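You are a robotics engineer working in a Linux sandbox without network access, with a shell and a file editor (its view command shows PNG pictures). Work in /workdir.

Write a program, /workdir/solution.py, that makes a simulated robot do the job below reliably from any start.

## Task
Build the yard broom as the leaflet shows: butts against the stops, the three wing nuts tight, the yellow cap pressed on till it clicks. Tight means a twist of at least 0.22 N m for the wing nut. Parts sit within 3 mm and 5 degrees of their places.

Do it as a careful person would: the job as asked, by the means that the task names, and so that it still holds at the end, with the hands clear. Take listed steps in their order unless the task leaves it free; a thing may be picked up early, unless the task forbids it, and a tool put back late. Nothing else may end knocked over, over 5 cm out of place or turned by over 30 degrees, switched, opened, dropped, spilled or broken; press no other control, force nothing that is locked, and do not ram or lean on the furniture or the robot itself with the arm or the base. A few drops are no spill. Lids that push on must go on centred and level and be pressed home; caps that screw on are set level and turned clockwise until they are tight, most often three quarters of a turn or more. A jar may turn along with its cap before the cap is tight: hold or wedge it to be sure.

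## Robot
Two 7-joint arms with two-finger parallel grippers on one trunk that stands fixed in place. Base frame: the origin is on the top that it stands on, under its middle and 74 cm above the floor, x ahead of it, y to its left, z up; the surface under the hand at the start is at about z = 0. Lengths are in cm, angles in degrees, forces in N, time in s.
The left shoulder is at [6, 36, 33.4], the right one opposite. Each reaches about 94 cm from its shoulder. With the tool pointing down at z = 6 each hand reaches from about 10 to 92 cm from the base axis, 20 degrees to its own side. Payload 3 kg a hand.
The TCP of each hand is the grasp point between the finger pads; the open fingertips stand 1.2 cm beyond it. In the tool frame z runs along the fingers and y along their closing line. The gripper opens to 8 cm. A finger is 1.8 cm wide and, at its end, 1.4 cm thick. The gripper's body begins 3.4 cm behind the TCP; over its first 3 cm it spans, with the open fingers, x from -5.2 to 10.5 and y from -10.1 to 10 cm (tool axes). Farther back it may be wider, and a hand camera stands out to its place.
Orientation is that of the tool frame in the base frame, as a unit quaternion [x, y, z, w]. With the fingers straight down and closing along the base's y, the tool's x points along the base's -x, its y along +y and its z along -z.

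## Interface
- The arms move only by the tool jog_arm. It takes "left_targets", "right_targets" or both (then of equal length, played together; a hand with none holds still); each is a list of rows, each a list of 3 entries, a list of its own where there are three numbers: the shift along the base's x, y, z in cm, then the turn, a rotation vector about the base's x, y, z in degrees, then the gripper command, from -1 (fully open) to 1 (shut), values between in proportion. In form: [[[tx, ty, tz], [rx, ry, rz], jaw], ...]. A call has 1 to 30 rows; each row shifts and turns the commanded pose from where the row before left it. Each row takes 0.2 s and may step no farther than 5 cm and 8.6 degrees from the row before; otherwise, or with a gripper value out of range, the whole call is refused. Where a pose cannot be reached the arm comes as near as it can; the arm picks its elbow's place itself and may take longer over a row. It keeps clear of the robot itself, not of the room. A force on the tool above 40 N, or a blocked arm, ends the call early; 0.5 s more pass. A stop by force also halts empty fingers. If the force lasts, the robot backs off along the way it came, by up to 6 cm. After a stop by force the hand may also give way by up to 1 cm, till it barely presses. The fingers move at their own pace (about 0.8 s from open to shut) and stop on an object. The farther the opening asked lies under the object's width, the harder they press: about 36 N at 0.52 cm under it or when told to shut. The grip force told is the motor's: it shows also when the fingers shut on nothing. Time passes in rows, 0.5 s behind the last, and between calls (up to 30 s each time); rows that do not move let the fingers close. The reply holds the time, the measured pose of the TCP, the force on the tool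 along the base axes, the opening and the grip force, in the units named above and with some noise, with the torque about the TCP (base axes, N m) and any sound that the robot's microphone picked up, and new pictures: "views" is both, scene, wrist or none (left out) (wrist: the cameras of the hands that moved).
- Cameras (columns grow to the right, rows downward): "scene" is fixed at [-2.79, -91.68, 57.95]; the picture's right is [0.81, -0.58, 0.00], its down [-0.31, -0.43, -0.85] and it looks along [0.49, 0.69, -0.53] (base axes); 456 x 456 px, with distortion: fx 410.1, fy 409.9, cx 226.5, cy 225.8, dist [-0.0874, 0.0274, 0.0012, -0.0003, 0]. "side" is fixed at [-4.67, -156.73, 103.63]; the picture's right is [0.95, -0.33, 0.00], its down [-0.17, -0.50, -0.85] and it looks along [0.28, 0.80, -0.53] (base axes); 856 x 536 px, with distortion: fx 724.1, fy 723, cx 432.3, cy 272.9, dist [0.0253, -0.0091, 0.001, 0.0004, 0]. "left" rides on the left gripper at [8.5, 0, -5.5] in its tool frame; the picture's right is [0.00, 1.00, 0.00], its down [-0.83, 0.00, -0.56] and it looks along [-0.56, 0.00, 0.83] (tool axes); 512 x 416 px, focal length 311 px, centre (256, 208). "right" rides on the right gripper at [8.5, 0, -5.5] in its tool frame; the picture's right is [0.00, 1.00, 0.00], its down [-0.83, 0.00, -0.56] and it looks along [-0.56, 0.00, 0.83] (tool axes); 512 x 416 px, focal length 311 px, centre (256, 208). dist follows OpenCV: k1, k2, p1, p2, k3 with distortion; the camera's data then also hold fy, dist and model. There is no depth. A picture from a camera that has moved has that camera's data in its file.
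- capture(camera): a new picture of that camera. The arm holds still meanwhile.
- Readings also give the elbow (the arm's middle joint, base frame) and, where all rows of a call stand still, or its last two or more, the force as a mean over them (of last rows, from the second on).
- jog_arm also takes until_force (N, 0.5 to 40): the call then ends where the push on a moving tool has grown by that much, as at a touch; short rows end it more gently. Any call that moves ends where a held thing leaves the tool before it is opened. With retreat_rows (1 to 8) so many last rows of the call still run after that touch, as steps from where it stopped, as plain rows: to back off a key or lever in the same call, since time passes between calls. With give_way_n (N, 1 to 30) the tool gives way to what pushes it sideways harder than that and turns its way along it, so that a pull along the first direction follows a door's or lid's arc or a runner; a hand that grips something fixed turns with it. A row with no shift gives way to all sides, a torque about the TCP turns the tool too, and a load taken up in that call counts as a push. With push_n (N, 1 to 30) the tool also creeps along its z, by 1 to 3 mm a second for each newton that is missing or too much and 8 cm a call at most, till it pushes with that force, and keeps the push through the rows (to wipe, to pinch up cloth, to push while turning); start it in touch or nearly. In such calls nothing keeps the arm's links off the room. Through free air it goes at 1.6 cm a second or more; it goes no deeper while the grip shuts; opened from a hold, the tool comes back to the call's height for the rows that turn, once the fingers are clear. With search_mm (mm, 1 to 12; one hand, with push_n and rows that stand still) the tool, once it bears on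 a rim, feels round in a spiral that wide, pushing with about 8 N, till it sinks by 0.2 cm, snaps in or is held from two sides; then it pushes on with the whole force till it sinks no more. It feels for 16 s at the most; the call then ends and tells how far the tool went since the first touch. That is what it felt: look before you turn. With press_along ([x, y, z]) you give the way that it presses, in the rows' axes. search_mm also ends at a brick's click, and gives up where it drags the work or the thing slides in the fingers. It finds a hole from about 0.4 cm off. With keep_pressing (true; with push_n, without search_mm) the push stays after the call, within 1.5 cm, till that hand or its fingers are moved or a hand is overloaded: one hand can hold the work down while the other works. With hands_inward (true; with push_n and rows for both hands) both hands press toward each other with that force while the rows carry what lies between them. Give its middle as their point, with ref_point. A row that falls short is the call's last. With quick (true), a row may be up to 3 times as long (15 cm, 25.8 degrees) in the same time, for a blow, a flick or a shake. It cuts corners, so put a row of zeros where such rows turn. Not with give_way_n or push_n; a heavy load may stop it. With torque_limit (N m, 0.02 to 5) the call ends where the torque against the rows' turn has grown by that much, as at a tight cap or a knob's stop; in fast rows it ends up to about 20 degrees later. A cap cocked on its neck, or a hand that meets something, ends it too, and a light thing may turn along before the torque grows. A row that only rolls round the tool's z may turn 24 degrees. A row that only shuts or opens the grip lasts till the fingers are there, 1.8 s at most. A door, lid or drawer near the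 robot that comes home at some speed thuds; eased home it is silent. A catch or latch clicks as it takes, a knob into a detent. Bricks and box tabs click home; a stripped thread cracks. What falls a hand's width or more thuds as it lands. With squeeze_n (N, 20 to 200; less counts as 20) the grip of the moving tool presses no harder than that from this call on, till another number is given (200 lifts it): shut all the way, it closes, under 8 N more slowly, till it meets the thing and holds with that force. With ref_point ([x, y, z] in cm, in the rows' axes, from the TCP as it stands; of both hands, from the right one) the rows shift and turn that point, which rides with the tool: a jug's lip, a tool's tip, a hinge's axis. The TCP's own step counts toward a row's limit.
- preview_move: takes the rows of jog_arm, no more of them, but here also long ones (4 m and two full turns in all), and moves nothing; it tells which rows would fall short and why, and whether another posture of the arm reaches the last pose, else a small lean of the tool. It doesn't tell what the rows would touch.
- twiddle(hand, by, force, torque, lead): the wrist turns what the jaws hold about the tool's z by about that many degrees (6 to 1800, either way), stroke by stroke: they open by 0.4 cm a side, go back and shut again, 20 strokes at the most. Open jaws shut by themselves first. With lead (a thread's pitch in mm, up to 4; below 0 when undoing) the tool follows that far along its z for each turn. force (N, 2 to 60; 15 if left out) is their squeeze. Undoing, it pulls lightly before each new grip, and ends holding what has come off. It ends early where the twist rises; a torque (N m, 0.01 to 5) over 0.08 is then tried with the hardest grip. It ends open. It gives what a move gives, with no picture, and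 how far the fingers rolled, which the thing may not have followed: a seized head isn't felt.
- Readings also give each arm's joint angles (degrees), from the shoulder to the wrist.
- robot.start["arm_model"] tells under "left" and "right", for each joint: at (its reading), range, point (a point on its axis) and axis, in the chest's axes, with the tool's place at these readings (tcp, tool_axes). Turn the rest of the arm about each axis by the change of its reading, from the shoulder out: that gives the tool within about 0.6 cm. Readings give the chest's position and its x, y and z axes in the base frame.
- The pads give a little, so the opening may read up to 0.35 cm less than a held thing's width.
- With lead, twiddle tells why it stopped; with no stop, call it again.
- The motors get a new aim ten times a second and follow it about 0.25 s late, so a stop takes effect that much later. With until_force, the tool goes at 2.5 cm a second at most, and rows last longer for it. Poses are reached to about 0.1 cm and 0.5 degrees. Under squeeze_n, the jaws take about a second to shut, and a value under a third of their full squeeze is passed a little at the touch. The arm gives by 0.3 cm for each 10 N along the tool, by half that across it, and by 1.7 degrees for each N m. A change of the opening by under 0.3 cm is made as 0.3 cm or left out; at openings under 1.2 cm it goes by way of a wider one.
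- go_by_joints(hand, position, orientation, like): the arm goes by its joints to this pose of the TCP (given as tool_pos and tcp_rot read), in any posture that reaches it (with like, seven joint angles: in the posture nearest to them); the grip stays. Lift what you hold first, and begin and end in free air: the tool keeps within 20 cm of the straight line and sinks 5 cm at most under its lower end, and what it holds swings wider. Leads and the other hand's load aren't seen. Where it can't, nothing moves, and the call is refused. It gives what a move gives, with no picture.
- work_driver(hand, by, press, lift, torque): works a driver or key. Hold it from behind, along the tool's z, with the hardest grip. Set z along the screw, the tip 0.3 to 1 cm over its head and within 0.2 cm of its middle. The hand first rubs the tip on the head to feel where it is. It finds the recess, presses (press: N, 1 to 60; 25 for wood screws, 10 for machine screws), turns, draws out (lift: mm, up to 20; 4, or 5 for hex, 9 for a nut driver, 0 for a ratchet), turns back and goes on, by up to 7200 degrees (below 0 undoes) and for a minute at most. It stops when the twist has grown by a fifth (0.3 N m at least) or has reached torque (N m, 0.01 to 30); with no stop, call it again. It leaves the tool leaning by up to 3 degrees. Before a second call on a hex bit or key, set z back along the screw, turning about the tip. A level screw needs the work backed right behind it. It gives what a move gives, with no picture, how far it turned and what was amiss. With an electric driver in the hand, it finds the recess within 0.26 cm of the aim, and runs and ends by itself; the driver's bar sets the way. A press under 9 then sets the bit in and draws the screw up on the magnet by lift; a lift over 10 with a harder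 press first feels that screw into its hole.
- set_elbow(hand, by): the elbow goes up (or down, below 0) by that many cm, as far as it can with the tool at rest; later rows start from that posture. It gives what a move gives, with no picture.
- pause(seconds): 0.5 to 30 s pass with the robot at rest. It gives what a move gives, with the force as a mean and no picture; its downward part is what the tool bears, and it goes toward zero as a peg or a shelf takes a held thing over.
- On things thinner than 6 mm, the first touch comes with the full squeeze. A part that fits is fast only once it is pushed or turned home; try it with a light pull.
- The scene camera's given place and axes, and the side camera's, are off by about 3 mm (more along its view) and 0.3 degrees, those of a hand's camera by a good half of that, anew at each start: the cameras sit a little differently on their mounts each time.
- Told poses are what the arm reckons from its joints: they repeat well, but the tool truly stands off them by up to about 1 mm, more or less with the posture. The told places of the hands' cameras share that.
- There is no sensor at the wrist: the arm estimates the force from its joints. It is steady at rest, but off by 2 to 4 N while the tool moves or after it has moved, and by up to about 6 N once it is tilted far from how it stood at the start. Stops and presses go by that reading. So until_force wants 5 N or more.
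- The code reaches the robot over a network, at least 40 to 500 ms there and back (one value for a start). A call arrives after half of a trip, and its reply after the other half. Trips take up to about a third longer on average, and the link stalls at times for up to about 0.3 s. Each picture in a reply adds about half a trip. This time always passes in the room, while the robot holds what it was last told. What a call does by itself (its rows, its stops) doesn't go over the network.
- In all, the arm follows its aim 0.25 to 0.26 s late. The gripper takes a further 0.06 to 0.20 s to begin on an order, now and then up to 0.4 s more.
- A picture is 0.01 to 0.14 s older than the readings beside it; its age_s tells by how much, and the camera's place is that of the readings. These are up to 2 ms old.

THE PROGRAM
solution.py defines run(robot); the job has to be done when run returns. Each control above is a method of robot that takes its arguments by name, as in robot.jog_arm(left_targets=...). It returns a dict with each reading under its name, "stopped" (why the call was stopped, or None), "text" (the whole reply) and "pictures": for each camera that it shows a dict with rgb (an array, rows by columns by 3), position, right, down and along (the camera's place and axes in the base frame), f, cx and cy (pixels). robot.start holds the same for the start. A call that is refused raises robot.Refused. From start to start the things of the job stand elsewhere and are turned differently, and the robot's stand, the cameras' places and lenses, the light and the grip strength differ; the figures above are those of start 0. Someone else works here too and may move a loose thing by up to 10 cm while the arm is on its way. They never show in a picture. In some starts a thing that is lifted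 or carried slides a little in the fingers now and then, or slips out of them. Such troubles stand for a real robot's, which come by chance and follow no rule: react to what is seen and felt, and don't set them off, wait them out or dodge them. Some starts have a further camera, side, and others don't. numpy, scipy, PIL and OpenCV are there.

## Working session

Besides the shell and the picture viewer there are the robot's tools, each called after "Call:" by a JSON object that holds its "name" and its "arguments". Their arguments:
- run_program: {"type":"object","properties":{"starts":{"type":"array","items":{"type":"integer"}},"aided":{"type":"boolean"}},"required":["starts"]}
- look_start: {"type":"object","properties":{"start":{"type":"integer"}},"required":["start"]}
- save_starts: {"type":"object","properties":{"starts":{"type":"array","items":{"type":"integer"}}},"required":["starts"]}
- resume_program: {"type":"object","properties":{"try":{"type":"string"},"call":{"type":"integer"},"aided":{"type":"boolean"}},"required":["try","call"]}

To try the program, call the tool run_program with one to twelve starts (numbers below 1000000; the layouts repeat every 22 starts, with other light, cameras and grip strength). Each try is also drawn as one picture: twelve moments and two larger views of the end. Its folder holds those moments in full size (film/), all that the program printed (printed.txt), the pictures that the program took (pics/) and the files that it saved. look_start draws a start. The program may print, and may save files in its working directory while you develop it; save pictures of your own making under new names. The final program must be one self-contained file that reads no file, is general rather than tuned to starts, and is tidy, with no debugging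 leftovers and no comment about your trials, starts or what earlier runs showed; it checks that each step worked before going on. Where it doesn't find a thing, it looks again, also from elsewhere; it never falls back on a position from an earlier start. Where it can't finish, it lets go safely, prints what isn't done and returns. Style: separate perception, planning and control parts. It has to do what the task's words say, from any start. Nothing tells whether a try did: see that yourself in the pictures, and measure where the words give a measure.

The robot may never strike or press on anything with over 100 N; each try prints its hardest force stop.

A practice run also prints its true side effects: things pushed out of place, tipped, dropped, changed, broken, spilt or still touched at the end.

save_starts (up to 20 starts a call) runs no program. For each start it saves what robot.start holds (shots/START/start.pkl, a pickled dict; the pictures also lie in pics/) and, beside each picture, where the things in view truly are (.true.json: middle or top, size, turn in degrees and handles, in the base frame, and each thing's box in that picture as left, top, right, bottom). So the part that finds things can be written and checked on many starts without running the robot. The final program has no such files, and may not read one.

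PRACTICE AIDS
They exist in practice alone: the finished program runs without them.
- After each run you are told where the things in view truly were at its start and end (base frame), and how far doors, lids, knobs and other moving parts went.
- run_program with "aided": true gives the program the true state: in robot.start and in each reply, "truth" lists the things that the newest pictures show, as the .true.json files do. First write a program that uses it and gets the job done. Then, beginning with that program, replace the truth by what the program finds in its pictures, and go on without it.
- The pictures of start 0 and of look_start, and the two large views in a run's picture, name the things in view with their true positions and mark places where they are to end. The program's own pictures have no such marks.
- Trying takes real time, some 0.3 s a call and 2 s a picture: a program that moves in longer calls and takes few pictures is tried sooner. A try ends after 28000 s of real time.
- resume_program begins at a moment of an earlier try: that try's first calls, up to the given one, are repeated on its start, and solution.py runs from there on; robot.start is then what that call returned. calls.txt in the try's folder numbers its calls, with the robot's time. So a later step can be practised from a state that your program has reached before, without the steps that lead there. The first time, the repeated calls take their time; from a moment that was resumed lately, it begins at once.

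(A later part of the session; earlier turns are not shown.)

```bash
cd /workdir && cat src/p70*.py
```

```text
# ======================================================================================
# The job
# ======================================================================================

# Half turns that bring a started nut near its washer, and the twist (N m) that it is tightened with.
RUN_DOWN, TWIST = 9, 0.45
# The angle by which that twist swings the handle in the head.
TWIST_SWING = 0.3
# The pushes that are tried in turn on a part that is not yet home.
PRESSES = (22, 30, 38)


class Job(Handler):
    """The steps of the leaflet."""

    def __init__(self, robot):
        super().__init__(robot)
        self.butts_home = self.tight = self.finished = False

    def take_stock(self):
        """Find the fixtures and all the parts."""
        shop, views = self.shop, []
        left, right = (hand.tool.p[1] for hand in self.hands)
        for shift in (0, -5, 4):
            views += self.survey(survey_tour(left, right, shift))
            trays, leaflets, bundles = find_trays(views), find_leaflets(views), find_bundles(views)
            if trays and leaflets and len(bundles) > 4:
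                break
        else:
            raise Trouble("the work place is not to be recognised")
        shop.furnish(trays[0], leaflets[0], find_wall(views, trays[0].p[1] + 35),
                     np.median([pose(BUNDLE_LENGTH * EX)[1] for pose in bundles]))
        shop.parts += [Thing(WASHER, trays[0] @ Pose(rest)) for rest in WASHERS_ON_TRAY]
        for kind, count, _ in sorted(STEPS, key=lambda step: step[0] is NUT):
            for pose in itertools.islice(self.sightings(kind, views, []), count - len(shop.all(kind))):
                shop.parts.append(Thing(kind, pose))
            while len(shop.all(kind)) < count:
                shop.parts.append(Thing(kind, next(self.search(kind, trays[0].p))))
        for t in shop.parts + shop.fixtures: log('stock', t.kind.name, fp(t.pose))
        dump_shop(shop)
        shop.choose_site()

    def place_shell(self, way):
        self.transfer(way)
        shell = way.thing
        off = self.shop.site.inv() @ shell.pose
        if np.linalg.norm(off.p) > 1.0 or abs(off.yaw) > 3.0:
            raise Trouble("the shell is not where the broom is to be built")
        shell.seat = way.seat
        self.shop.set_site(shell.pose)

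    def butt_gaps(self, hand=None):
        """How far each bundle in the shell is from its stop. One that a look from right above misses counts as lost."""
        gaps = dict.fromkeys(self.shop.fitted(BUNDLE))

        def measure(point, height):
            view = self.look_down(point, height, hand)
            self.sight_broom(view)
            gaps.update({bundle: butt_gap(bundle.pose, view) for bundle, gap in gaps.items() if gap is None})
            log('SEATS', [None if o is None else round(float(o), 2) for o in gaps.values()])

        measure(np.mean([bundle.pose(2.5 * EX) for bundle in gaps], axis=0), 22)
        for bundle in gaps:
            if gaps[bundle] is None:
                measure(bundle.pose(4 * EX), 19)
                bundle.lost = gaps[bundle] is None
        if None in gaps.values():
            raise Trouble("a bundle does not lie in its groove")
        return list(gaps.values())

    def lay_bundle(self, way):
        """Drop a bundle into its groove, a little short of the stop; the fingers stay above its neighbours."""
        hand = self.take(way)
        release = way.target @ Pose((0.5, 0, 0.95), turn(-3 * EY))
        self.bring(hand, raised(hand.placing(release), 5))
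        self.check_load(hand)
        hand.move(raised(hand.placing(release), 1.5))
        hand.settle(raised(hand.placing(release), 1.5))
        hand.sink(hand.placing(release)[2], step=0.5)
        self.leave(hand, way, hand.width + 0.9)
        self.butts_home = False
        self.butt_gaps(hand)

    def leave(self, hand, way, opening):
        """Let a thing go in its seat."""
        hand.open(opening)
        way.thing.seat, way.thing.pose = way.seat, self.shop.site @ way.seat
        hand.withdraw()

    def close_gaps(self):
        """Slide the shell under the bundles till all the butts are against the stops."""
        shop, shell, hand = self.shop, self.shop.one(SHELL), None
        for _ in range(3):
            gap = max(self.butt_gaps(hand))
            if gap < 0.15:
                self.butts_home = True
                return
            picks = shop.picks(shell, shell.pose, without=[thing for thing in shop.parts if thing.seat])
            if not picks:
                break
            arm, grasp = min(picks, key=lambda pick: pick[1].cost)
            hand = self.hand(arm)
            self.seize(hand, shell, grasp)
            start = hand.tool.p
            hand.feel(-(gap + 0.3) * shell.pose.R[:, 0], 15, 0.2)
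            hand.open(grasp.opening)
            shop.set_site(shell.pose.shifted((hand.tool.p - start) * (1, 1, 0)))
            hand.withdraw()
        raise Trouble("the butts do not come up to the stops")

    def thread(self, way):
        """Put the bar, the handle or the cover on its studs."""
        shop, thing, seat, hand = self.shop, way.thing, way.seat, self.hand(way.arm)
        studs = {BAR.name: STUDS[:2], HANDLE.name: STUDS[2:], COVER.name: STUDS}[thing.kind.name]
        rise = STUD_TOP - lowest(moved(seat, balls(thing.kind.solids)))
        holes = seat.inv()(studs + (STUD_TOP - rise) * EZ)
        hand.opening = 8.0
        self.bring(hand, raised(way.arm.stance(way.target @ way.grasp.tool), rise + 4))
        self.sight_broom(hand.look())
        self.take(way)

        def over(height):
            return hand.placing((shop.site @ seat).shifted(height * EZ))

        self.bring(hand, over(rise + 2.0))
        self.check_load(hand)
        for _ in range(4):
            hand.move(over(rise + 0.5))
            self.check_load(hand)
            hand.settle(over(rise + 0.35), 0.045, hand.held(holes))
            if not hand.sink(over(rise - 1.0)[2], step=0.15) and self.check_load(hand) < 1.5:
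                break
            hand.move(raised(hand.stance, 2.0))
        else:
            raise Trouble(f"the {thing.kind.name} does not go on its studs")
        hand.sink(over(0)[2], step=0.2)
        log('seated', (shop.site.inv() @ thing.pose).p)
        self.leave(hand, way, hand.width + 1.0)
        if not self.refit(thing, hand.look()) or not lies_at(thing.kind, thing.pose, shop.site @ seat):
            thing.seat, thing.lost = None, True
            raise Trouble(f"the {thing.kind.name} does not sit on its studs")
        log('off', fp((shop.site @ seat).inv() @ thing.pose))
        thing.pose = shop.site @ seat

    def sight_stud(self, hand, seat, yaw):
        """Where a stud stands, as this hand sees it from straight above, and that view. Its washer marks it best."""
        shop = self.shop
        self.bring_to_any(hand, [backed(np.r_[shop.site(seat.p)[:2], STUD_TOP, yaw + spin, 0, 0], 6.0, -6.3)
                                 for spin in (0, -45, 45, -90, -135, -180)])
        view = hand.look()
        self.sight_broom(view)
        ringed = all(np.linalg.norm(free.p - seat.p) > 1.0 for free in shop.free_seats(WASHER))
        point = shop.site(seat.p) if ringed else np.r_[shop.site(seat.p)[:2], STUD_TOP]
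        fit = fit_from_above(ring_shape if ringed else stud_shape, point, view)
        log('stud', fit.pose.p - point, round(fit.share, 2), round(fit.ends, 2))
        return (fit.pose.p if fit.share > 0.55 else point)[:2], view

    def start_on_stud(self, way, yaw):
        """Take a washer or a nut, and slip it over the end of its stud."""
        hand, underside = self.take(way), way.thing.kind.solids[0].low[2]
        for attempt in range(4):
            spot, _ = self.sight_stud(hand, way.seat, yaw)

            def over(height):
                axes = turn(wrap(yaw - hand.stance[3]) * EZ) @ rests_level(0)(hand.load.pose).R
                return hand.placing(Pose((*spot, STUD_TOP - underside + height), axes))

            hand.move(raised(over(1.0), 2.0), over(1.0))
            self.check_load(hand)
            hand.settle(over(0.3), 0.04, [hand.held.p])
            hand.sink(over(-0.9)[2], 7.0, 0.1)
            if hand.tool.p[2] > over(-0.5)[2]:
                hand.jog([hand.row()] * 2, push_n=5, **({"search_mm": 3} if attempt else {}))
            log('depth', hand.tool.p[2] - over(0)[2])
            if hand.tool.p[2] < over(-0.5)[2]:
                return hand
            hand.move(raised(hand.stance, 1.5))
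        raise Trouble(f"the {way.thing.kind.name} does not go on its stud")

    def fit_washer(self, way):
        hand, washer = self.start_on_stud(way, way.arm.stance(way.target @ way.grasp.tool)[3]), way.thing
        self.leave(hand, way, way.grasp.opening)
        fit = fit_from_above(ring_shape, washer.pose.p, hand.look())
        log('ring', fit.pose.p - washer.pose.p, fit.share)
        if fit.share < 0.45 or np.linalg.norm(fit.pose.p - washer.pose.p) > 0.6:
            washer.lost = True
            raise Trouble("the washer does not lie on its stud")

    def grip_nut(self, hand, nut, stance):
        """Shut the fingers on the boss of a nut that is on its stud."""
        hand.move(stance)
        hand.settle(stance, 0.08)
        hand.shut()
        if not hand.grips(2 * BOSS_RADIUS):
            nut.lost = hand.width < 2 * BOSS_RADIUS
            raise Trouble("the fingers missed the wing nut on its stud")

    def come_to_nut(self, hand, nut):
        """Look how a nut stands on its stud, and take it with room for a stroke; tell the stance for that."""
        middle, hand.opening = hand.arm.mid_yaw(nut.pose.p), WING_CLEARANCE
        spot, view = self.sight_stud(hand, nut.seat, middle + 45)
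        yaw = middle + 60 + wrap(wing_yaw((*spot, nut.seat.p[2]), view) - middle - 60, 180)
        stance = np.r_[spot, nut.seat.p[2] + NUT_GRIP, yaw, 0, 0]
        self.travel(hand, raised(stance, LIFT + 1), [stance])
        self.grip_nut(hand, nut, stance)
        return stance

    def swing_back(self, hand, nut, stance):
        """Let the nut go, and take it again half a turn back."""
        hand.opening, hand.load = WING_CLEARANCE, None
        hand.jog([hand.row()] + [hand.row(spin=22.5 * EZ)] * 8)
        self.grip_nut(hand, nut, np.r_[stance[:3], hand.stance[3], 0, 0])

    def fit_nut(self, way):
        hand, nut = self.start_on_stud(way, way.arm.mid_yaw(way.target.p) + 90), way.thing
        nut.seat = way.seat
        log('nut starts at', nut.pose.p[2])
        self.run_down(hand, nut, np.r_[nut.pose.p[:2], nut.seat.p[2] + NUT_GRIP])

    def resume_nut(self, nut):
        hand = self.hand((self.shop.turners(nut.seat) or self.shop.team()[1:])[0])
        self.run_down(hand, nut, self.come_to_nut(hand, nut))

    def run_down(self, hand, nut, stance):
        """Run the nut in the fingers down till just over its washer. Tight before the others are down, it would tip the cover."""
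        while not nut.home:
            resists = hand.stroke(15, **({"torque_limit": 0.35} if nut.half_turns else {"push_n": 5}))
            nut.home, nut.half_turns = resists and nut.half_turns > 0 or nut.half_turns >= RUN_DOWN, nut.half_turns + 1
            if not nut.home:
                self.swing_back(hand, nut, stance)
        hand.open(WING_CLEARANCE)
        nut.pose = self.shop.site @ nut.seat
        hand.withdraw()

    def hold_broom(self, kind):
        """Take hold of the broom by its cover, its handle or its grip; tell the hand."""
        arm, grasp = self.shop.steadying(kind)
        self.seize(self.hand(arm), self.shop.one(kind), grasp)
        if kind is COVER:
            self.shop.set_site(rests_level(0)(self.shop.one(COVER).pose))
        self.together = True
        return self.hand(arm)

    def slide_back(self, way):
        """Slide the broom along the table to where it was to be built."""
        shop, hand = self.shop, self.hand(way.arm)
        self.seize(hand, way.thing, way.grasp)
        held = hand.tool.inv() @ rests_level(0)(way.thing.pose)
        goal = hand.arm.stance(shop.planned @ held.inv())
        hand.jog(hand.rows([goal], 1.0, 2.5)[:30], until_force=20)
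        shop.set_site(rests_level(0)(hand.tool @ held))
        if hand.stopped:
            shop.planned = shop.site
        hand.open(way.grasp.opening)
        hand.withdraw()

    def follow_holder(self, hand):
        """The hand that holds the head gives way to the pushes of this one, and the broom goes with it."""
        holder = self.other(hand)
        before = holder.tool.p
        holder.read(max(hand.reply, holder.reply, key=lambda reply: reply["clock"]))
        self.shop.set_site(self.shop.site.shifted((holder.tool.p - before) * (1, 1, 0)))

    def straighten(self, aim=0.0):
        """The handle has play in its channel: swing it to this angle with the head. Tell whether it is near that.

        The arms give, the more so once the handle is clamped, so what one push has not brought about is added to the next.
        """
        shop, off, swing_by = self.shop, 0.0, 0.0
        for attempt in range(6):
            view = self.look_down(shop.site(9 * EX), 34)
            self.sight_broom(view)
            before, off = off, handle_swing(shop.site, view) - aim
            log('ASKEW', off + aim)
            shop.swing_handle(off + aim)
            if abs(off) < 0.35 or attempt == 5:
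                return abs(off) < 0.5
            swing_by = 0.9 * off + (swing_by - before + off) * (before * off > 0)
            self.hold_broom(COVER)
            hand = self.hold_broom(GRIP if shop.fitted(GRIP) else HANDLE)
            lever = (hand.tool.p - shop.site(STUDS[2])) * (1, 1, 0)
            hand.push(np.cross(EZ, lever) * -np.radians(swing_by), 15, 0.15)
            hand.jog([hand.row()] * 2)
            self.free_hands()

    def turn_tight(self, hand, nut):
        """Turn a nut till it resists; tell how far the hand turned for that."""
        stance = self.come_to_nut(hand, nut)
        for strokes in range(2 * RUN_DOWN):
            if hand.stroke(7, torque_limit=TWIST):
                break
            self.swing_back(hand, nut, stance)
        else:
            raise Trouble("a wing nut does not grow tight")
        log('tight after', strokes, stance[3] - hand.stance[3], hand.moment, hand.width, fp(self.shop.site))
        turned = stance[3] - hand.stance[3] + 180 * strokes
        hand.open(WING_CLEARANCE)
        hand.withdraw()
        return turned

    def tighten(self):
        """Go round the nuts till none gives. The fingers of the other hand stand either side of the handle, lest the broom turn.

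        The fingers slip round a tight nut by some 35 degrees, till they meet its wings.
        """
        shop = self.shop
        self.straighten(-TWIST_SWING)
        arm, grasp = shop.straddling()
        self.reach_for(self.hand(arm), shop.one(HANDLE), grasp)
        hand, self.together = self.other(self.hand(arm)), True
        nuts = sorted(shop.fitted(NUT), key=lambda nut: -nut.seat.p[0])
        for lap in range(5):
            if max([self.turn_tight(hand, nut) for nut in nuts]) < 70 and lap:
                self.tight = True
                return self.free_hands()
        raise Trouble("the wing nuts do not stay tight")

    def sight_spigot(self, views):
        """Correct the handle's pose from views of its end; tell whether they show it."""
        handle = self.shop.one(HANDLE)
        fit = fit_spigot(handle.pose, views)
        log('spigot', fp(handle.pose @ Pose(HANDLE_LENGTH * EX)), '->', fp(fit.pose @ Pose(HANDLE_LENGTH * EX)), round(fit.share, 2), round(fit.ends, 2), 'in head', fp(self.shop.site.inv() @ fit.pose))
        if fit.share > 0.47:
            self.shop.correct(handle, fit.pose)
        return fit.share > 0.47

    def before_spigot(self, hand, distance, height=0.0, aside=0.0):
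        """The stance that holds the load in line with the handle, its mouth this far from the handle's end."""
        handle = self.shop.one(HANDLE).pose
        axes = tool_pose((0, 0, 0), handle.yaw).R @ hand.held.R
        axes = swing(axes[:, 0], handle.R[:, 0]) @ axes
        return hand.placing(Pose(handle((HANDLE_LENGTH + distance, aside, 0)) + height * EZ, axes))

    def line_up(self, hand, height):
        """Look at the handle's end from two sides, and bring the mouth of the load just before it."""
        self.follow_holder(hand)
        hand.move(self.before_spigot(hand, 1.2, 4.0))
        for distance, rise in ((0.0, 4.0), (-0.8, 5.5), (1.0, 5.5)):
            views = []
            for aside in (-2.0, 2.0):
                hand.move(self.before_spigot(hand, distance, rise, aside))
                views.append(hand.look())
            if self.sight_spigot(views):
                break
        else:
            raise Trouble("the end of the handle does not show")
        self.check_load(hand)
        hand.move(self.before_spigot(hand, 1.0, 3.5))
        hand.settle(self.before_spigot(hand, 0.7, 0.6), 0.06, [hand.held.p])
        hand.sink(self.before_spigot(hand, 0.7, height)[2], step=0.15)

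    def start_on_handle(self, hand):
        """Slip the mouth of the load over the handle's end. Where it butts, twist it, or try higher and lower."""
        handle = self.shop.one(HANDLE)
        for height in (0, 0.13, -0.13, 0.26, -0.26, 0, 0.4, -0.4):
            self.line_up(hand, height)
            inward, hand.clicked = -handle.pose.R[:, 0], False
            hand.feel((1.2 - self.depth(hand)) * inward, 8.0, 0.1)
            log('started', height, self.depth(hand), handle.pose.inv()(hand.load.pose.p), hand.force)
            if self.depth(hand) < 0.9:
                hand.jog([hand.row(spin=angle * inward) for angle in (4, -4, -4, 4) * 2], push_n=7, press_along=inward.tolist())
                log('twisted', self.depth(hand), handle.pose.inv()(hand.load.pose.p), hand.force); hand.look()
            if self.depth(hand) > 0.9:
                return
            hand.move(hand.stance + np.r_[-2.0 * inward, 0, 0, 0])
        raise Trouble(f"the {hand.load.kind.name} does not go on the handle")

    def depth(self, hand):
        """How far the mouth of the load has gone past the handle's end."""
        self.follow_holder(hand)
        return HANDLE_LENGTH - self.shop.one(HANDLE).pose.inv()(hand.load.pose.p)[0]

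    def push_on(self, way):
        """Push the grip or the cap onto the handle while the other hand holds the head."""
        thing, hand = way.thing, self.take(way)
        self.bring(hand, self.before_spigot(hand, 1.2, 4.0))
        self.together = True
        self.hold_broom(COVER)
        self.start_on_handle(hand)
        inward, length = -self.shop.one(HANDLE).pose.R[:, 0], HANDLE_LENGTH - along_handle(thing.kind)
        left = length - self.depth(hand)
        thing.seat = way.seat
        goal = hand.tool.p + left * inward
        hand.feel((left + 0.2) * inward, 10, 0.45)
        if thing.kind is GRIP:
            hand.push(((goal - hand.tool.p) @ inward + 1.0) * inward, 20, 0.15)
        log('pushed', (goal - hand.tool.p) @ inward, hand.force, hand.reply.get('heard'))
        hand.open(way.grasp.opening)
        hand.withdraw()
        self.press_home(hand, thing)

    def way_to_go(self, hand, thing):
        """How far the grip or the cap is from home."""
        handle, home = self.shop.one(HANDLE), along_handle(thing.kind)
        self.follow_holder(hand)
        if thing.kind is GRIP:
            view = self.look_down(handle.pose(28 * EX), 22, hand)
            self.sight_spigot([view])
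            mouth = (home + grip_gap(handle.pose, view)) * EX
        else:
            fit = fit_cap(handle.pose, self.look_down(handle.pose(31 * EX), 20, hand))
            log('on handle', fp(fit.pose), round(fit.share, 2), round(fit.ends, 2))
            mouth = handle.pose.inv()(fit.pose.p) if fit.share > 0.4 else (HANDLE_LENGTH + 1) * EX
        log('to go', thing.kind.name, mouth - home * EX)
        if not self.shop.seat_on_handle(thing.kind, handle.pose @ Pose(mouth)):
            thing.seat, thing.lost = None, True
            raise Trouble(f"the {thing.kind.name} is not on the handle")
        self.shop.correct(thing, handle.pose @ Pose(mouth))
        return mouth[0] - home

    def press_home(self, hand, thing):
        """Press the grip till it is seen to be home, the cap till it clicks; ever harder, the other hand holding the head."""
        if not self.together:
            self.hold_broom(COVER)
        for force in (*PRESSES, None):
            left = self.way_to_go(hand, thing)
            if thing.kind is CAP and not (force or hand.clicked) and left < 0.5:
                print("The cap is pressed home as hard as can be, but no click was heard.")
                hand.clicked = True
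            thing.home = left < 0.25 if thing.kind is GRIP else hand.clicked
            if thing.home:
                return self.free_hands()
            if force:
                (self.press_grip if thing.kind is GRIP else self.press_cap)(hand, thing, left, force)
        raise Trouble(f"the {thing.kind.name} does not go home")

    def press_grip(self, hand, grip, left, force):
        self.seize(hand, grip, grip_grasps(grip.pose)[0])
        hand.push(-(left + force / 15) * grip.pose.R[:, 0], force, 0.45)
        hand.open(hand.width + 1.5)
        hand.withdraw()

    def press_cap(self, hand, cap, left, force):
        """The cap would slide in the fingers, so the shut fingers push on its loop. Both arms give under the push."""
        hand.opening, inward = 0.0, -cap.pose.R[:, 0] * (1, 1, 0)
        start = hand.arm.stance(tool_pose((*cap.pose((CAP_LENGTH + 1.5) * EX)[:2], FINGERTIP + 0.6), cap.pose.yaw))
        self.travel(hand, raised(start, LIFT + 1), [start])
        hand.settle(raised(start, LIFT), 0.1)
        if hand.sink(start[2], 8.0, 0.5):
            raise Trouble("the fingers met something behind the cap")
        hand.push((left + 0.7 + force / 14) * inward, force, 0.1)
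        log('pressed', force, hand.tool.p - start[:3], hand.force, hand.reply.get('heard'))
        hand.move(start)
        hand.withdraw()

    def finish(self):
        if not self.straighten():
            print("The handle stays a little out of line with the head.")
        self.finished = True

    def advance(self):
        """Do the next thing that the job calls for."""
        shop = self.shop
        if not shop.site:
            return self.take_stock()
        if not shop.loose(BUNDLE) and not self.butts_home:
            return self.close_gaps()
        way = shop.way_back(1.5 if self.tight and shop.loose(GRIP) else 6.0)
        if way:
            return self.slide_back(way)
        for thing in self.started():
            return self.resume_nut(thing) if thing.kind is NUT else self.press_home(self.hand(shop.team()[0]), thing)
        if not shop.loose(NUT) and not self.tight:
            return self.tighten()
        if not shop.loose(CAP):
            return self.finish()
        way = shop.next_move()
        log('NEXT', way.thing.kind.name, way.arm.side, 'IN' if way.seat else 'aside' if way.grasp.opening else 'DRAG', way.arm.stance(way.thing.pose @ way.grasp.tool), way.arm.stance(way.target @ way.grasp.tool), fp(way.target))
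        fit = {SHELL.name: self.place_shell, BUNDLE.name: self.lay_bundle, WASHER.name: self.fit_washer,
               NUT.name: self.fit_nut, GRIP.name: self.push_on, CAP.name: self.push_on}.get(way.thing.kind.name, self.thread)
        return fit(way) if way.seat else self.transfer(way)

    def recover(self):
        """Whatever went wrong may have jolted the bundles, so they are checked anew while they show."""
        super().recover()
        shop = self.shop
        if not shop.fitted(BAR) and shop.site and not shop.in_the_way(moved(shop.site, balls(HEAD_ROOM.solids)), 0.0):
            self.butts_home = False

    def started(self):
        """The parts that are on the broom but have yet to be brought home."""
        return [thing for kind in (NUT, GRIP, CAP) for thing in self.shop.fitted(kind) if not thing.home]

    def progress(self):
        return sum(bool(thing.seat) + thing.home for thing in self.shop.parts) + bool(self.shop.site) + self.butts_home + self.tight

    def undone(self):
        """What remains to be done, in words."""
        counts = [(count - len(self.shop.fitted(kind)), kind.name) for kind, count, _ in STEPS]
        return ([f"{count} {name} to fit" for count, name in counts if count]
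                + [f"a {thing.kind.name} to bring home" for thing in self.started()]
                + ["butts to bring to the stops"] * (not self.butts_home) + ["wing nuts to tighten"] * (not self.tight)
                + ["handle to set straight"] * (not self.finished))

    def work(self, until=lambda: False):
        """Go on till the job is done, setting things right after each trouble. Give up where nothing comes of that."""
        best, steps, troubles, troubled = 0, 0, 0, False
        while self.undone() and not until():
            try:
                if troubled:
                    self.recover()
                troubled = False
                self.advance()
            except (Trouble, self.robot.Refused) as trouble:
                log('TROUBLE', trouble); traceback.print_exc(file=_log)
                troubled, troubles = True, troubles + 1
                if troubles >= MOST_TROUBLES:
                    raise Trouble(str(trouble))
            steps += 1
            if self.progress() > best:
                best, steps, troubles = self.progress(), 0, 0
                self.shop.refused.clear()
                checkpoint(self)
            elif steps > MOST_MOVES / 2:
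                raise Trouble("moving things about leads nowhere")


def run(robot):
    job = Job(robot)
    try:
        job.work()
    except Trouble as trouble:
        print(f"Stopped: {trouble}.")
    job.stand_down()
    print(f"Not done: {', '.join(job.undone())}." if job.undone() else "The broom is built.")
```

```bash
cd /workdir && cat src/p60*.py src/p50*.py
```

```text
class Handler:
    """Finds, takes, carries and sets down things with both hands, and checks each of these."""

    def __init__(self, robot):
        start = robot.start
        arms = [Arm(side, start["arm_model"][side], start["chest position"]) for side in ("left", "right")]
        self.robot, self.hands, self.shop = robot, [Hand(robot, arm) for arm in arms], Workshop(arms)
        self.together = False

    def hand(self, arm):
        return self.hands[self.shop.arms.index(arm)]

    def other(self, hand):
        return self.hands[1 - self.hands.index(hand)]

    def travel(self, hand, goal, then=()):
        """Bring a hand to a stance by a clear route, from which it can also go on through those of then."""
        load = moved(hand.held, balls(hand.load.kind.solids)) if hand.load else None
        other = self.other(hand)
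        routes = self.shop.routes(hand.arm, hand.stance, goal, hand.opening, load, self.shop.obstacles(hand.load),
                                  other.arm.barrier(other.stance))
        for route in itertools.islice(routes, 8):
            if hand.reaches([*route, *then]):
                hand.follow(route, 3.5 if hand.load else 4.8)
                return
        self.shop.refused.append((hand.arm, [goal, *then][-1]))
        raise NoWay(f"the {hand.side} hand has no clear way")

    def park(self, hand):
        if np.linalg.norm(hand.tool.p - hand.arm.parking[:3]) > 2.0:
            self.travel(hand, hand.arm.parking)

    def bring(self, hand, goal, then=()):
        """Travel, with the other hand out of the way unless the two work together."""
        if not self.together:
            self.park(self.other(hand))
        self.travel(hand, goal, then)

    def bring_to_any(self, hand, goals):
        for goal in goals:
            with contextlib.suppress(NoWay):
                return self.bring(hand, goal)
        raise NoWay(f"the {hand.side} hand has no clear way")

    def survey(self, tour):
        """Pictures of the table from high up, as near these places as the arms get, with the cameras calibrated."""
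        pictures = {hand: [] for hand in self.hands}
        for side, x, y, pitch, roll in tour:
            hand = self.hands[side]
            with contextlib.suppress(Trouble):
                hand.follow([np.array([x, y, 36, 0, pitch, roll], float)], 4.8)
            if pitch < -20:
                pictures[hand].append(hand.picture())
        for hand in self.hands:
            calibrate(hand.camera, pictures[hand], hand.width)
        return [View(picture, hand.camera, hand.width) for hand in self.hands for picture in pictures[hand]]

    def look_down(self, point, height, hand=None):
        """A view from as nearly over a point, and at this height, as can be had: by this hand, or else by either."""
        for z, shift in itertools.product(sorted({height, 22, 28}, key=lambda z: abs(z - height)), (0, -5, 5, -9)):
            eye = np.array([point[0] + shift, point[1], z])
            for each in [hand] if hand else sorted(self.hands, key=lambda h: abs(np.linalg.norm(eye - h.arm.shoulder) - 48)):
                each.opening = 8.0
                with contextlib.suppress(NoWay):
                    self.bring_to_any(each, self.shop.viewpoints(each.arm, eye, each.stance)[:3])
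                    return each.look()
        raise NoWay("no hand can look there")

    def sightings(self, kind, views, examined, near=None):
        """The poses at which these views show things of a kind that are not yet accounted for.

        Washers and nuts show only as specks from afar, so each new speck gets a close look, the nearest first.
        """
        shop = self.shop
        if kind not in SMALL_PARTS:
            yield from (pose for pose in kind.find(views) if shop.is_new(kind, pose))
            return
        spots = find_specks(views, shop.vacant) + find_blots(views, shop.one(COVER).pose) + self.strays(views)
        for spot in spots if near is None else sorted(spots, key=lambda spot: np.linalg.norm(spot - near)):
            if shop.is_new(kind, Pose(spot)) and all(np.linalg.norm((spot - other)[:2]) > 2.0 for other, _ in examined):
                with contextlib.suppress(NoWay):
                    view = self.look_down(spot, 17)
                    if np.isclose(spot[2], FAN_TOP):
                        fits = [Fit(Spot(p), 1.0, 1.0) for p in self.strays([view]) if np.linalg.norm(p - spot) < 1.5]
                    else:
                        fits = [kind.find(spot, floor, [view]) for floor in shop.floors(spot)]
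                    log('speck', spot, [(fp(fit.pose), round(fit.share, 2)) for fit in fits])
                    fits = [fit for fit in fits if shop.is_new(kind, fit.pose)]
                    examined.append((spot, fits))
                    yield from good(fits, 0.6 if kind is WASHER else 0.5)[:1]

    def strays(self, views):
        return find_strays(views, self.shop.site) if self.shop.fitted(BAR) else []

    def search(self, kind, near):
        """What might be a thing that is looked for: over a place, round about that, and then all over the table.

        At last, a small part may be the speck that is most like one and where the fingers have not yet been.
        """
        about = [near + 12 * level(yaw) for yaw in (90, 270, 0, 180)]
        far = sorted(self.shop.lookouts(), key=lambda spot: np.linalg.norm(spot - near[:2]))
        views, examined = [], []
        for point, height in [(near, 24)] * (kind in SMALL_PARTS) + [(point, 36) for point in [near, *about, *far]]:
            with contextlib.suppress(NoWay):
                views.append(self.look_down(point, height))
                yield from self.sightings(kind, views[-3:], examined, near)
        fits = [fit._replace(share=fit.share - np.linalg.norm(spot - near) / 100) for spot, fits in examined for fit in fits]
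        for spot in (pose(middle_of(kind)) for pose in good(fits, 0.2)):
            if self.shop.vacant(spot[None]) and not self.shop.failures_at(spot):
                yield Spot(spot)
        raise Trouble(f"a {kind.name} is not to be found")

    def gauge(self, thing):
        """Measure, from two sides, the height and the tilt of a thing that lies on top of others."""
        aside = 6 * (thing.pose.R[:, 0] + thing.pose.R[:, 1])
        with contextlib.suppress(NoWay):
            views = [self.look_down(thing.middle + side * aside, 28) for side in (1, -1)]
            fit = fit_fallen(thing.kind.shape, thing.pose, views, middle_of(thing.kind))
            log('gauged', fp(thing.pose), '->', fp(fit.pose), round(fit.share, 2))
            if fit.share > 0.35:
                thing.pose = fit.pose

    def find_again(self, thing):
        """Find a thing that is lost. It may lie on top of others, or have fallen into a seat."""
        shop, kind = self.shop, thing.kind
        before = thing.pose = kind.rest(thing.pose)
        thing.seat, thing.lost = None, True
        try:
            for pose in self.search(kind, thing.middle):
                log('found', kind.name, fp(pose))
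                reversed_ = kind is GRIP and pose.R[:, 0] @ before.R[:, 0] < 0 and not is_upright(pose, 0)
                thing.pose = half_turned(pose, GRIP_LENGTH) if reversed_ else pose
                if (kind not in (*SMALL_PARTS, CAP) and not is_upright(pose, 0)
                        and (lowest(thing.body) > 0.3 or not is_level(pose) or shop.obstacles(thing).near(thing.body, -0.2))):
                    self.gauge(thing)
                if shop.is_new(kind, thing.pose):
                    break
                thing.pose = before
        except Trouble:
            thing.pose = before
            raise
        thing.roll *= np.linalg.norm(thing.pose.p - before.p) < 1.0
        thing.seat, thing.lost = shop.seat_at(kind, thing.pose), False
        if thing.seat:
            thing.pose = shop.site @ thing.seat
        else:
            thing.home, thing.half_turns = False, 0

    def refit(self, thing, view):
        """Correct a thing's pose from a close view; tell whether it is still there."""
        fit = fit_again(thing.kind, thing.pose, self.shop.floors(thing.middle), view)
        log('refit', thing.kind.name, fp(thing.pose), '->', fp(fit.pose), round(fit.share, 2), round(fit.ends, 2))
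        there = fit.share > (0.35 if thing.kind is COVER and thing.seat or thing.kind is NUT else 0.45)
        if there:
            thing.pose = fit.pose
        return there

    def top_view(self, hand, thing):
        """A view of a thing from where the hand is or, if that is too slanting to measure by, from above."""
        if unit((hand.tool @ CAMERA_MOUNT).p - thing.middle)[2] < 0.6 and not is_upright(thing.pose, 0):
            with contextlib.suppress(NoWay):
                return self.look_down(thing.middle, 17, hand)
        return hand.look()

    def confirm(self, thing, view):
        if not self.refit(thing, view):
            thing.lost = True
            raise Trouble(f"the {thing.kind.name} is not where it was")

    def reach_for(self, hand, thing, grasp):
        """Look at a thing from close by, and bring the fingers down to their place on it."""
        hand.opening, before = grasp.opening, thing.pose
        goal = hand.arm.stance(thing.pose @ grasp.tool)
        self.bring(hand, backed(goal, HOVER, grasp.peek), [backed(goal, HOVER), goal])
        if grasp.opening and not grasp.blind:
            view = self.top_view(hand, thing) if abs(goal[4]) > 15 else hand.look()
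            self.confirm(thing, view)
            if thing.kind is HANDLE and grasp.peek:
                thing.pose, thing.roll = on_its_hole(thing.pose, view)
                log('ROLL', thing.roll)
                if abs(thing.roll) > MOST_ROLL:
                    thing.lost = True
                    raise Trouble("the hole of the handle does not face up")
        body = moved(thing.pose @ grasp.tool, gripper_balls(round(grasp.opening, 1)))
        if thing.pose.R[:, 2] @ before.R[:, 2] < 0.97 or not thing.seat and self.shop.obstacles(thing).near(body, -0.1):
            raise Trouble(f"the {thing.kind.name} does not lie as it did")
        hand.opening, goal = grasp.opening, hand.arm.stance(thing.pose @ grasp.tool)
        along = stance_axes(goal)[:, 2]
        if abs(goal[4] - hand.stance[4]) > 5 or abs(goal[3] - hand.stance[3]) > 10:
            self.travel(hand, backed(goal, HOVER), [goal])
        hand.move(backed(goal, HOVER), backed(goal, LIFT))
        hand.settle(backed(goal, LIFT), 0.06 if thing.kind in SMALL_PARTS else 0.12)
        unsure = grasp.blind or not grasp.opening
        depth = hand.tool.p[2] - goal[2] + grasp.touch * (1.0 if unsure else 0.4)
        met = hand.feel(along * depth / -along[2], 8.0, 0.15 if unsure else 0.5)
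        if met and hand.tool.p[2] > goal[2] + (1.0 if unsure else 0.3):
            self.fail_at(hand, thing, f"the fingers met something over the {thing.kind.name}")

    def fail_at(self, hand, thing, message):
        """Give up this way of getting at a thing, and have the thing looked for anew."""
        self.shop.refused.append((hand.arm, hand.stance))
        thing.lost = not thing.seat
        raise Trouble(message)

    def seize(self, hand, thing, grasp):
        self.reach_for(hand, thing, grasp)
        hand.shut()
        log('width', hand.width, 'expected', grasp.width)
        hand.grasp = grasp._replace(width=max(hand.width, 0.68)) if grasp.blind else grasp
        if not hand.grips(hand.grasp.width):
            self.fail_at(hand, thing, f"the fingers missed the {thing.kind.name}")

    def take(self, way):
        thing, hand, grasp = way.thing, self.hand(way.arm), way.grasp
        self.seize(hand, thing, grasp)
        hand.source = thing.pose
        off = (hand.tool.inv() @ thing.pose @ grasp.tool).p
        hand.hold(thing, grasp.tool.inv().shifted(off * (1, 0, 1)) @ Pose(R=turn(thing.roll * bool(grasp.peek) * EX)))
        hand.seen = hand.held
        if thing.kind is BUNDLE and grasp.peek or thing.kind in (GRIP, CAP) and way.seat:
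            hand.seen = self.see_load(hand)
        hand.withdraw()
        return hand

    def see_load(self, hand):
        """How the load sits in the fingers, by the hand's camera."""
        kind = hand.load.kind
        slack = (0.5, 0.05, 0.15, {HANDLE.name: 8, COVER.name: 2}.get(kind.name, 0.3), 1.0 if kind is BUNDLE else 3.0, 0.5)
        view = hand.look()
        fit = max((fit_pose(kind.shape, hand.load.pose.shifted(shift * hand.tool.R[:, 0]), [view], slack,
                            (9, 6, 4, 3, 2, 1.5), hand.tool) for shift in (0, 0.25, -0.25, 0.5, -0.5, 0.8, -0.8)),
                  key=lambda fit: fit.share + 0.3 * fit.ends - 0.25 * np.linalg.norm((hand.tool @ hand.seen).p - fit.pose.p))
        held = hand.tool.inv() @ fit.pose
        change = held @ hand.held.inv()
        log('in hand', kind.name, change.p, turn_vector(change.R), round(fit.share, 2), round(fit.ends, 2))
        if fit.share < 0.3 or not hand.grips(hand.grasp.width):
            raise Trouble(f"the {kind.name} is not in the fingers as it was taken")
        return held

    def check_load(self, hand):
        """Allow for what the load has slid in the fingers; tell by how much it has turned.

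        One picture does not tell which way a small part has slid, so that has to be put back and taken anew.
        """
        seen = self.see_load(hand)
        change = seen @ hand.seen.inv()
        turned = np.linalg.norm(turn_vector(change.R))
        if hand.load.kind not in SMALL_PARTS:
            hand.seen = seen
            hand.hold(hand.load, change @ hand.held)
        elif np.linalg.norm(seen.p - hand.seen.p) > 0.25 or turned > 6.0:
            raise Trouble(f"the {hand.load.kind.name} has slid in the fingers")
        return turned

    def set_down(self, hand, target, resting):
        """Let the load go at a target, and see whether it has come to rest as foreseen."""
        thing, goal = hand.load, hand.arm.stance(target @ hand.grasp.tool)
        self.bring(hand, backed(raised(goal, LIFT), HOVER - LIFT), [goal])
        hand.move(raised(goal, LIFT), raised(goal, 1.5), step=2.5)
        hand.sink(goal[2])
        hand.open(hand.grasp.opening)
        thing.pose = resting
        hand.move(backed(hand.stance, LIFT), backed(hand.stance, HOVER), step=2.5)
        if hand.grasp.blind or not self.refit(thing, self.top_view(hand, thing)):
            self.find_again(thing)

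    def drag(self, way):
        """Pull a thing along under the shut fingers, and see where it has got to."""
        thing, hand, shift = way.thing, self.hand(way.arm), way.target.p - way.thing.pose.p
        self.reach_for(hand, thing, way.grasp)
        self.shop.refused.append((hand.arm, hand.stance))
        thing.pose, thing.lost, thing.roll = way.target, True, 0.0
        hand.jog([hand.row(shift / 15)] * 15, push_n=6)
        hand.withdraw()
        self.find_again(thing)

    def transfer(self, way):
        if way.grasp.opening:
            self.set_down(self.take(way), way.target, way.thing.kind.rest(way.target))
        else:
            self.drag(way)

    def free_hands(self):
        """Put back what the hands hold, unless it is in its seat, and draw them off."""
        self.together = False
        for hand in self.hands:
            hand.jog([hand.row()])
            if hand.load and (hand.load.seat or not hand.grips(hand.grasp.width)):
                hand.load.lost, hand.load = not hand.load.seat, None
            if not hand.load and hand.opening < hand.width + 0.3:
                hand.open(min(hand.width + 1.2, 8.0))
            if hand.tool.p[2] < 12:
                hand.withdraw()
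        for hand in self.hands:
            if hand.load:
                self.set_down(hand, hand.source, hand.source)

    def find_broom(self):
        """Look for the broom's head round where it was."""
        head = self.shop.head()
        view = self.look_down(head.middle, 36)
        poses = [head.pose @ Pose.flat(0, 0, 0, yaw) for yaw in range(-21, 22, 3)]
        head.pose, = search_pose(head.kind.shape, poses, [view], level_shifts(10.5, 0.3), 2.5)
        self.sight_broom(view)

    def sight_broom(self, view):
        head = self.shop.head()
        self.confirm(head, view)
        self.shop.set_site(rests_level(0)(head.pose))

    def recover(self):
        """Free the hands and find what was lost. Parts that are fast in the broom are found with it."""
        self.free_hands()
        fast = [t for t in self.shop.parts if t.lost and t.seat and t.kind not in (BUNDLE, *SMALL_PARTS)]
        if fast and self.shop.fitted(BUNDLE):
            self.find_broom()
            for thing in fast:
                thing.lost = False
        lost = [thing for thing in self.shop.parts if thing.lost]
        for thing in lost:
            thing.seat = None
        for thing in lost:
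            self.find_again(thing)

    def stand_down(self):
        """Leave nothing in the hands, and take them out of the way. What cannot be put back is lowered where it is."""
        with contextlib.suppress(Trouble, self.robot.Refused):
            self.free_hands()
        for hand in self.hands:
            with contextlib.suppress(Trouble, self.robot.Refused):
                if hand.load:
                    hand.sink(hand.tool.p[2] - lowest(hand.load.body))
                    hand.open(hand.grasp.opening)
                    hand.withdraw()
                if hand.arm.parking is not None:
                    self.park(hand)


# ======================================================================================
# Control
# ======================================================================================

class Hand:
    """One arm with its gripper and its camera. It keeps the last readings and knows its load."""

    def __init__(self, robot, arm):
        self.robot, self.arm, self.side = robot, arm, arm.side
        self.camera = Camera()
        self.bias = np.zeros(3)
        self.opening = 8.0
        self.load = self.held = self.seen = self.grasp = self.source = None
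        self.clicked = False
        self.read(robot.start)

    def read(self, reply):
        mine = {key[len(self.side) + 1:]: value for key, value in reply.items() if key.startswith(self.side)}
        self.tool = Pose(mine["tool_pos"] + self.bias, Rotation.from_quat(mine["tcp_rot"]).as_matrix())
        self.width, self.force, self.moment = mine["width"], np.array(mine["wrist_force"]), np.array(mine["moment"])
        self.stopped, self.reply = reply["stopped"], reply
        self.clicked |= any(sound in str(reply.get("heard")) for sound in ("click", "snap"))
        if self.load:
            self.load.pose = self.tool @ self.held

    @property
    def stance(self):
        return self.arm.stance(self.tool)

    def path(self, stances, step=4.5, angle=8.0):
        """The stances, a row apart, that lead from where the tool is through these."""
        path = [self.stance]
        for stance in stances:
            path.extend(between(path[-1], stance, step, angle))
        return path[1:]

    def rows(self, stances, step=4.9, angle=8.5):
        poses = [stance_pose(stance) for stance in [self.stance, *self.path(stances, step, angle)]]
        return [self.row(b.p - a.p, turn_vector(b.R @ a.R.T)) for a, b in zip(poses, poses[1:])]

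    def row(self, shift=(0, 0, 0), spin=(0, 0, 0)):
        return [[float(x) for x in shift], [float(x) for x in spin], float(np.clip(1 - self.opening / 4, -1, 1))]

    def jog(self, rows, **options):
        self.read(self.robot.jog_arm(**{self.side + "_targets": rows}, **options))
        if self.load and "left the tool" in str(self.stopped):
            raise Trouble(f"the {self.load.kind.name} slipped out of the fingers")

    def reaches(self, stances):
        """Ask the robot whether the arm gets through these stances."""
        reply = self.robot.preview_move(**{self.side + "_targets": self.rows(stances, 40.0, 40.0)[:30]})
        return not reply.get(self.side + " hand would fall short")

    def square(self):
        """The elbow drifts sideways as the arm moves about; bring it back while the tool stays."""
        joints, elbow = self.reply[self.side + "_joint angles"], self.reply[self.side + "_elbow"]
        if abs(joints[2]) > (3 if elbow[1] > self.arm.wall - 19 else 22) and self.tool.p[2] > 7.0:
            with contextlib.suppress(self.robot.Refused):
                self.read(self.robot.go_by_joints(
                    hand=self.side, position=self.reply[self.side + "_tool_pos"],
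                    orientation=self.reply[self.side + "_tcp_rot"],
                    like=[float(angle) for angle in self.arm.squared(self.stance, joints)]))

    def move(self, *stances, step=4.5):
        """Go a short way through free air."""
        self.jog(self.rows(stances, step)[:30])
        if self.stopped or np.linalg.norm(stances[-1][:3] - self.tool.p) > 1.0:
            raise Trouble(f"the {self.side} arm was held up: {self.stopped or 'out of reach'}")

    def follow(self, route, step):
        """Go a long way; beside a wall in short legs, so that the elbow cannot drift into it."""
        path, size = self.path(route, step), 3 if self.arm.cramped else 26
        for first in range(0, len(path), size):
            self.square()
            self.move(*path[first:first + size], step=4.9)
        self.square()

    def settle(self, stance, within=0.12, points=((0, 0, 0),)):
        """Bring these points of the tool right over their places at a stance.

        The joints stick in small steps, so the tool is lifted a little and comes down anew till it is there.
        """
        goal = stance_pose(stance)
        for attempt in range(16):
            if np.linalg.norm((goal(points) - self.tool(points)) * (1, 1, 0.3), axis=1).max() < within + 0.003 * attempt:
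                return
            self.jog([self.row(goal.p - self.tool.p + 0.8 * EZ, turn_vector(goal.R @ self.tool.R.T)), self.row()]
                     + [self.row(-drop * EZ) for drop in (0.4, 0.25, 0.15)])

    def push(self, shift, force, step):
        """Shift the tool slowly, and at last more slowly, till it pushes with this force; tell whether it came to that."""
        length = np.linalg.norm(shift)
        slow = min(length, 0.6)
        counts = (int(np.clip(np.ceil((length - slow) / step), 0, 24)), int(np.clip(np.ceil(slow / min(step, 0.15)), 1, 6)))
        self.jog([self.row(unit(shift) * part / count) for part, count in zip((length - slow, slow), counts)
                  for _ in range(count)], until_force=force)
        return bool(self.stopped)

    def feel(self, shift, force=6.0, step=0.3):
        """Shift the tool till something is met; tell whether it was. The force reading wavers, so a touch must repeat."""
        goal, met = self.tool.p + shift, np.inf
        for _ in range(4):
            left = (goal - self.tool.p) @ unit(shift)
            if not self.push(left * unit(shift), force, step if met == np.inf else 0.15):
                return False
            left = (goal - self.tool.p) @ unit(shift)
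            if left < 0.15 or met - left < 0.15:
                break
            met = left
        return True

    def sink(self, height, force=6.0, step=0.3):
        return self.feel((height - self.tool.p[2]) * EZ, force, step)

    def stroke(self, step, **options):
        """Turn the upright tool clockwise about itself, as far as the wrist goes with ease; tell whether it was stopped."""
        angle = min(self.arm.mid_yaw(self.tool.p) - 90 - self.stance[3], -step)
        count = min(int(np.ceil(-angle / step - 0.1)), 30)
        self.jog([self.row(spin=angle / count * EZ)] * count, **options)
        return bool(self.stopped)

    def open(self, opening):
        self.opening, self.load = opening, None
        self.jog([self.row()])

    def shut(self):
        self.opening = 0.0
        self.jog([self.row()])

    def hold(self, thing, held):
        self.load, self.held = thing, held
        thing.pose = self.tool @ held

    def placing(self, pose):
        """The stance that puts the load at this pose."""
        return self.arm.stance(pose @ self.held.inv())

    def grips(self, width):
        return -0.55 < self.width - width < 0.35

    def withdraw(self):
        """Straight up from among the things, then back along the tool as far as the arm goes."""
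        up = raised(self.stance, LIFT)
        self.jog(self.rows([up, backed(up, HOVER - LIFT)], 2.5))
        if self.stopped:
            raise Trouble(f"the {self.side} arm was held up: {self.stopped}")

    def picture(self):
        self.jog([self.row()], views="wrist")
        return self.reply["pictures"][self.side]

    def look(self):
        """Take a picture, and from now on count the tool's place as that picture does."""
        view = View(self.picture(), self.camera, self.width)
        self.bias += view.tool.p - self.tool.p
        self.read(self.reply)
        return view
```

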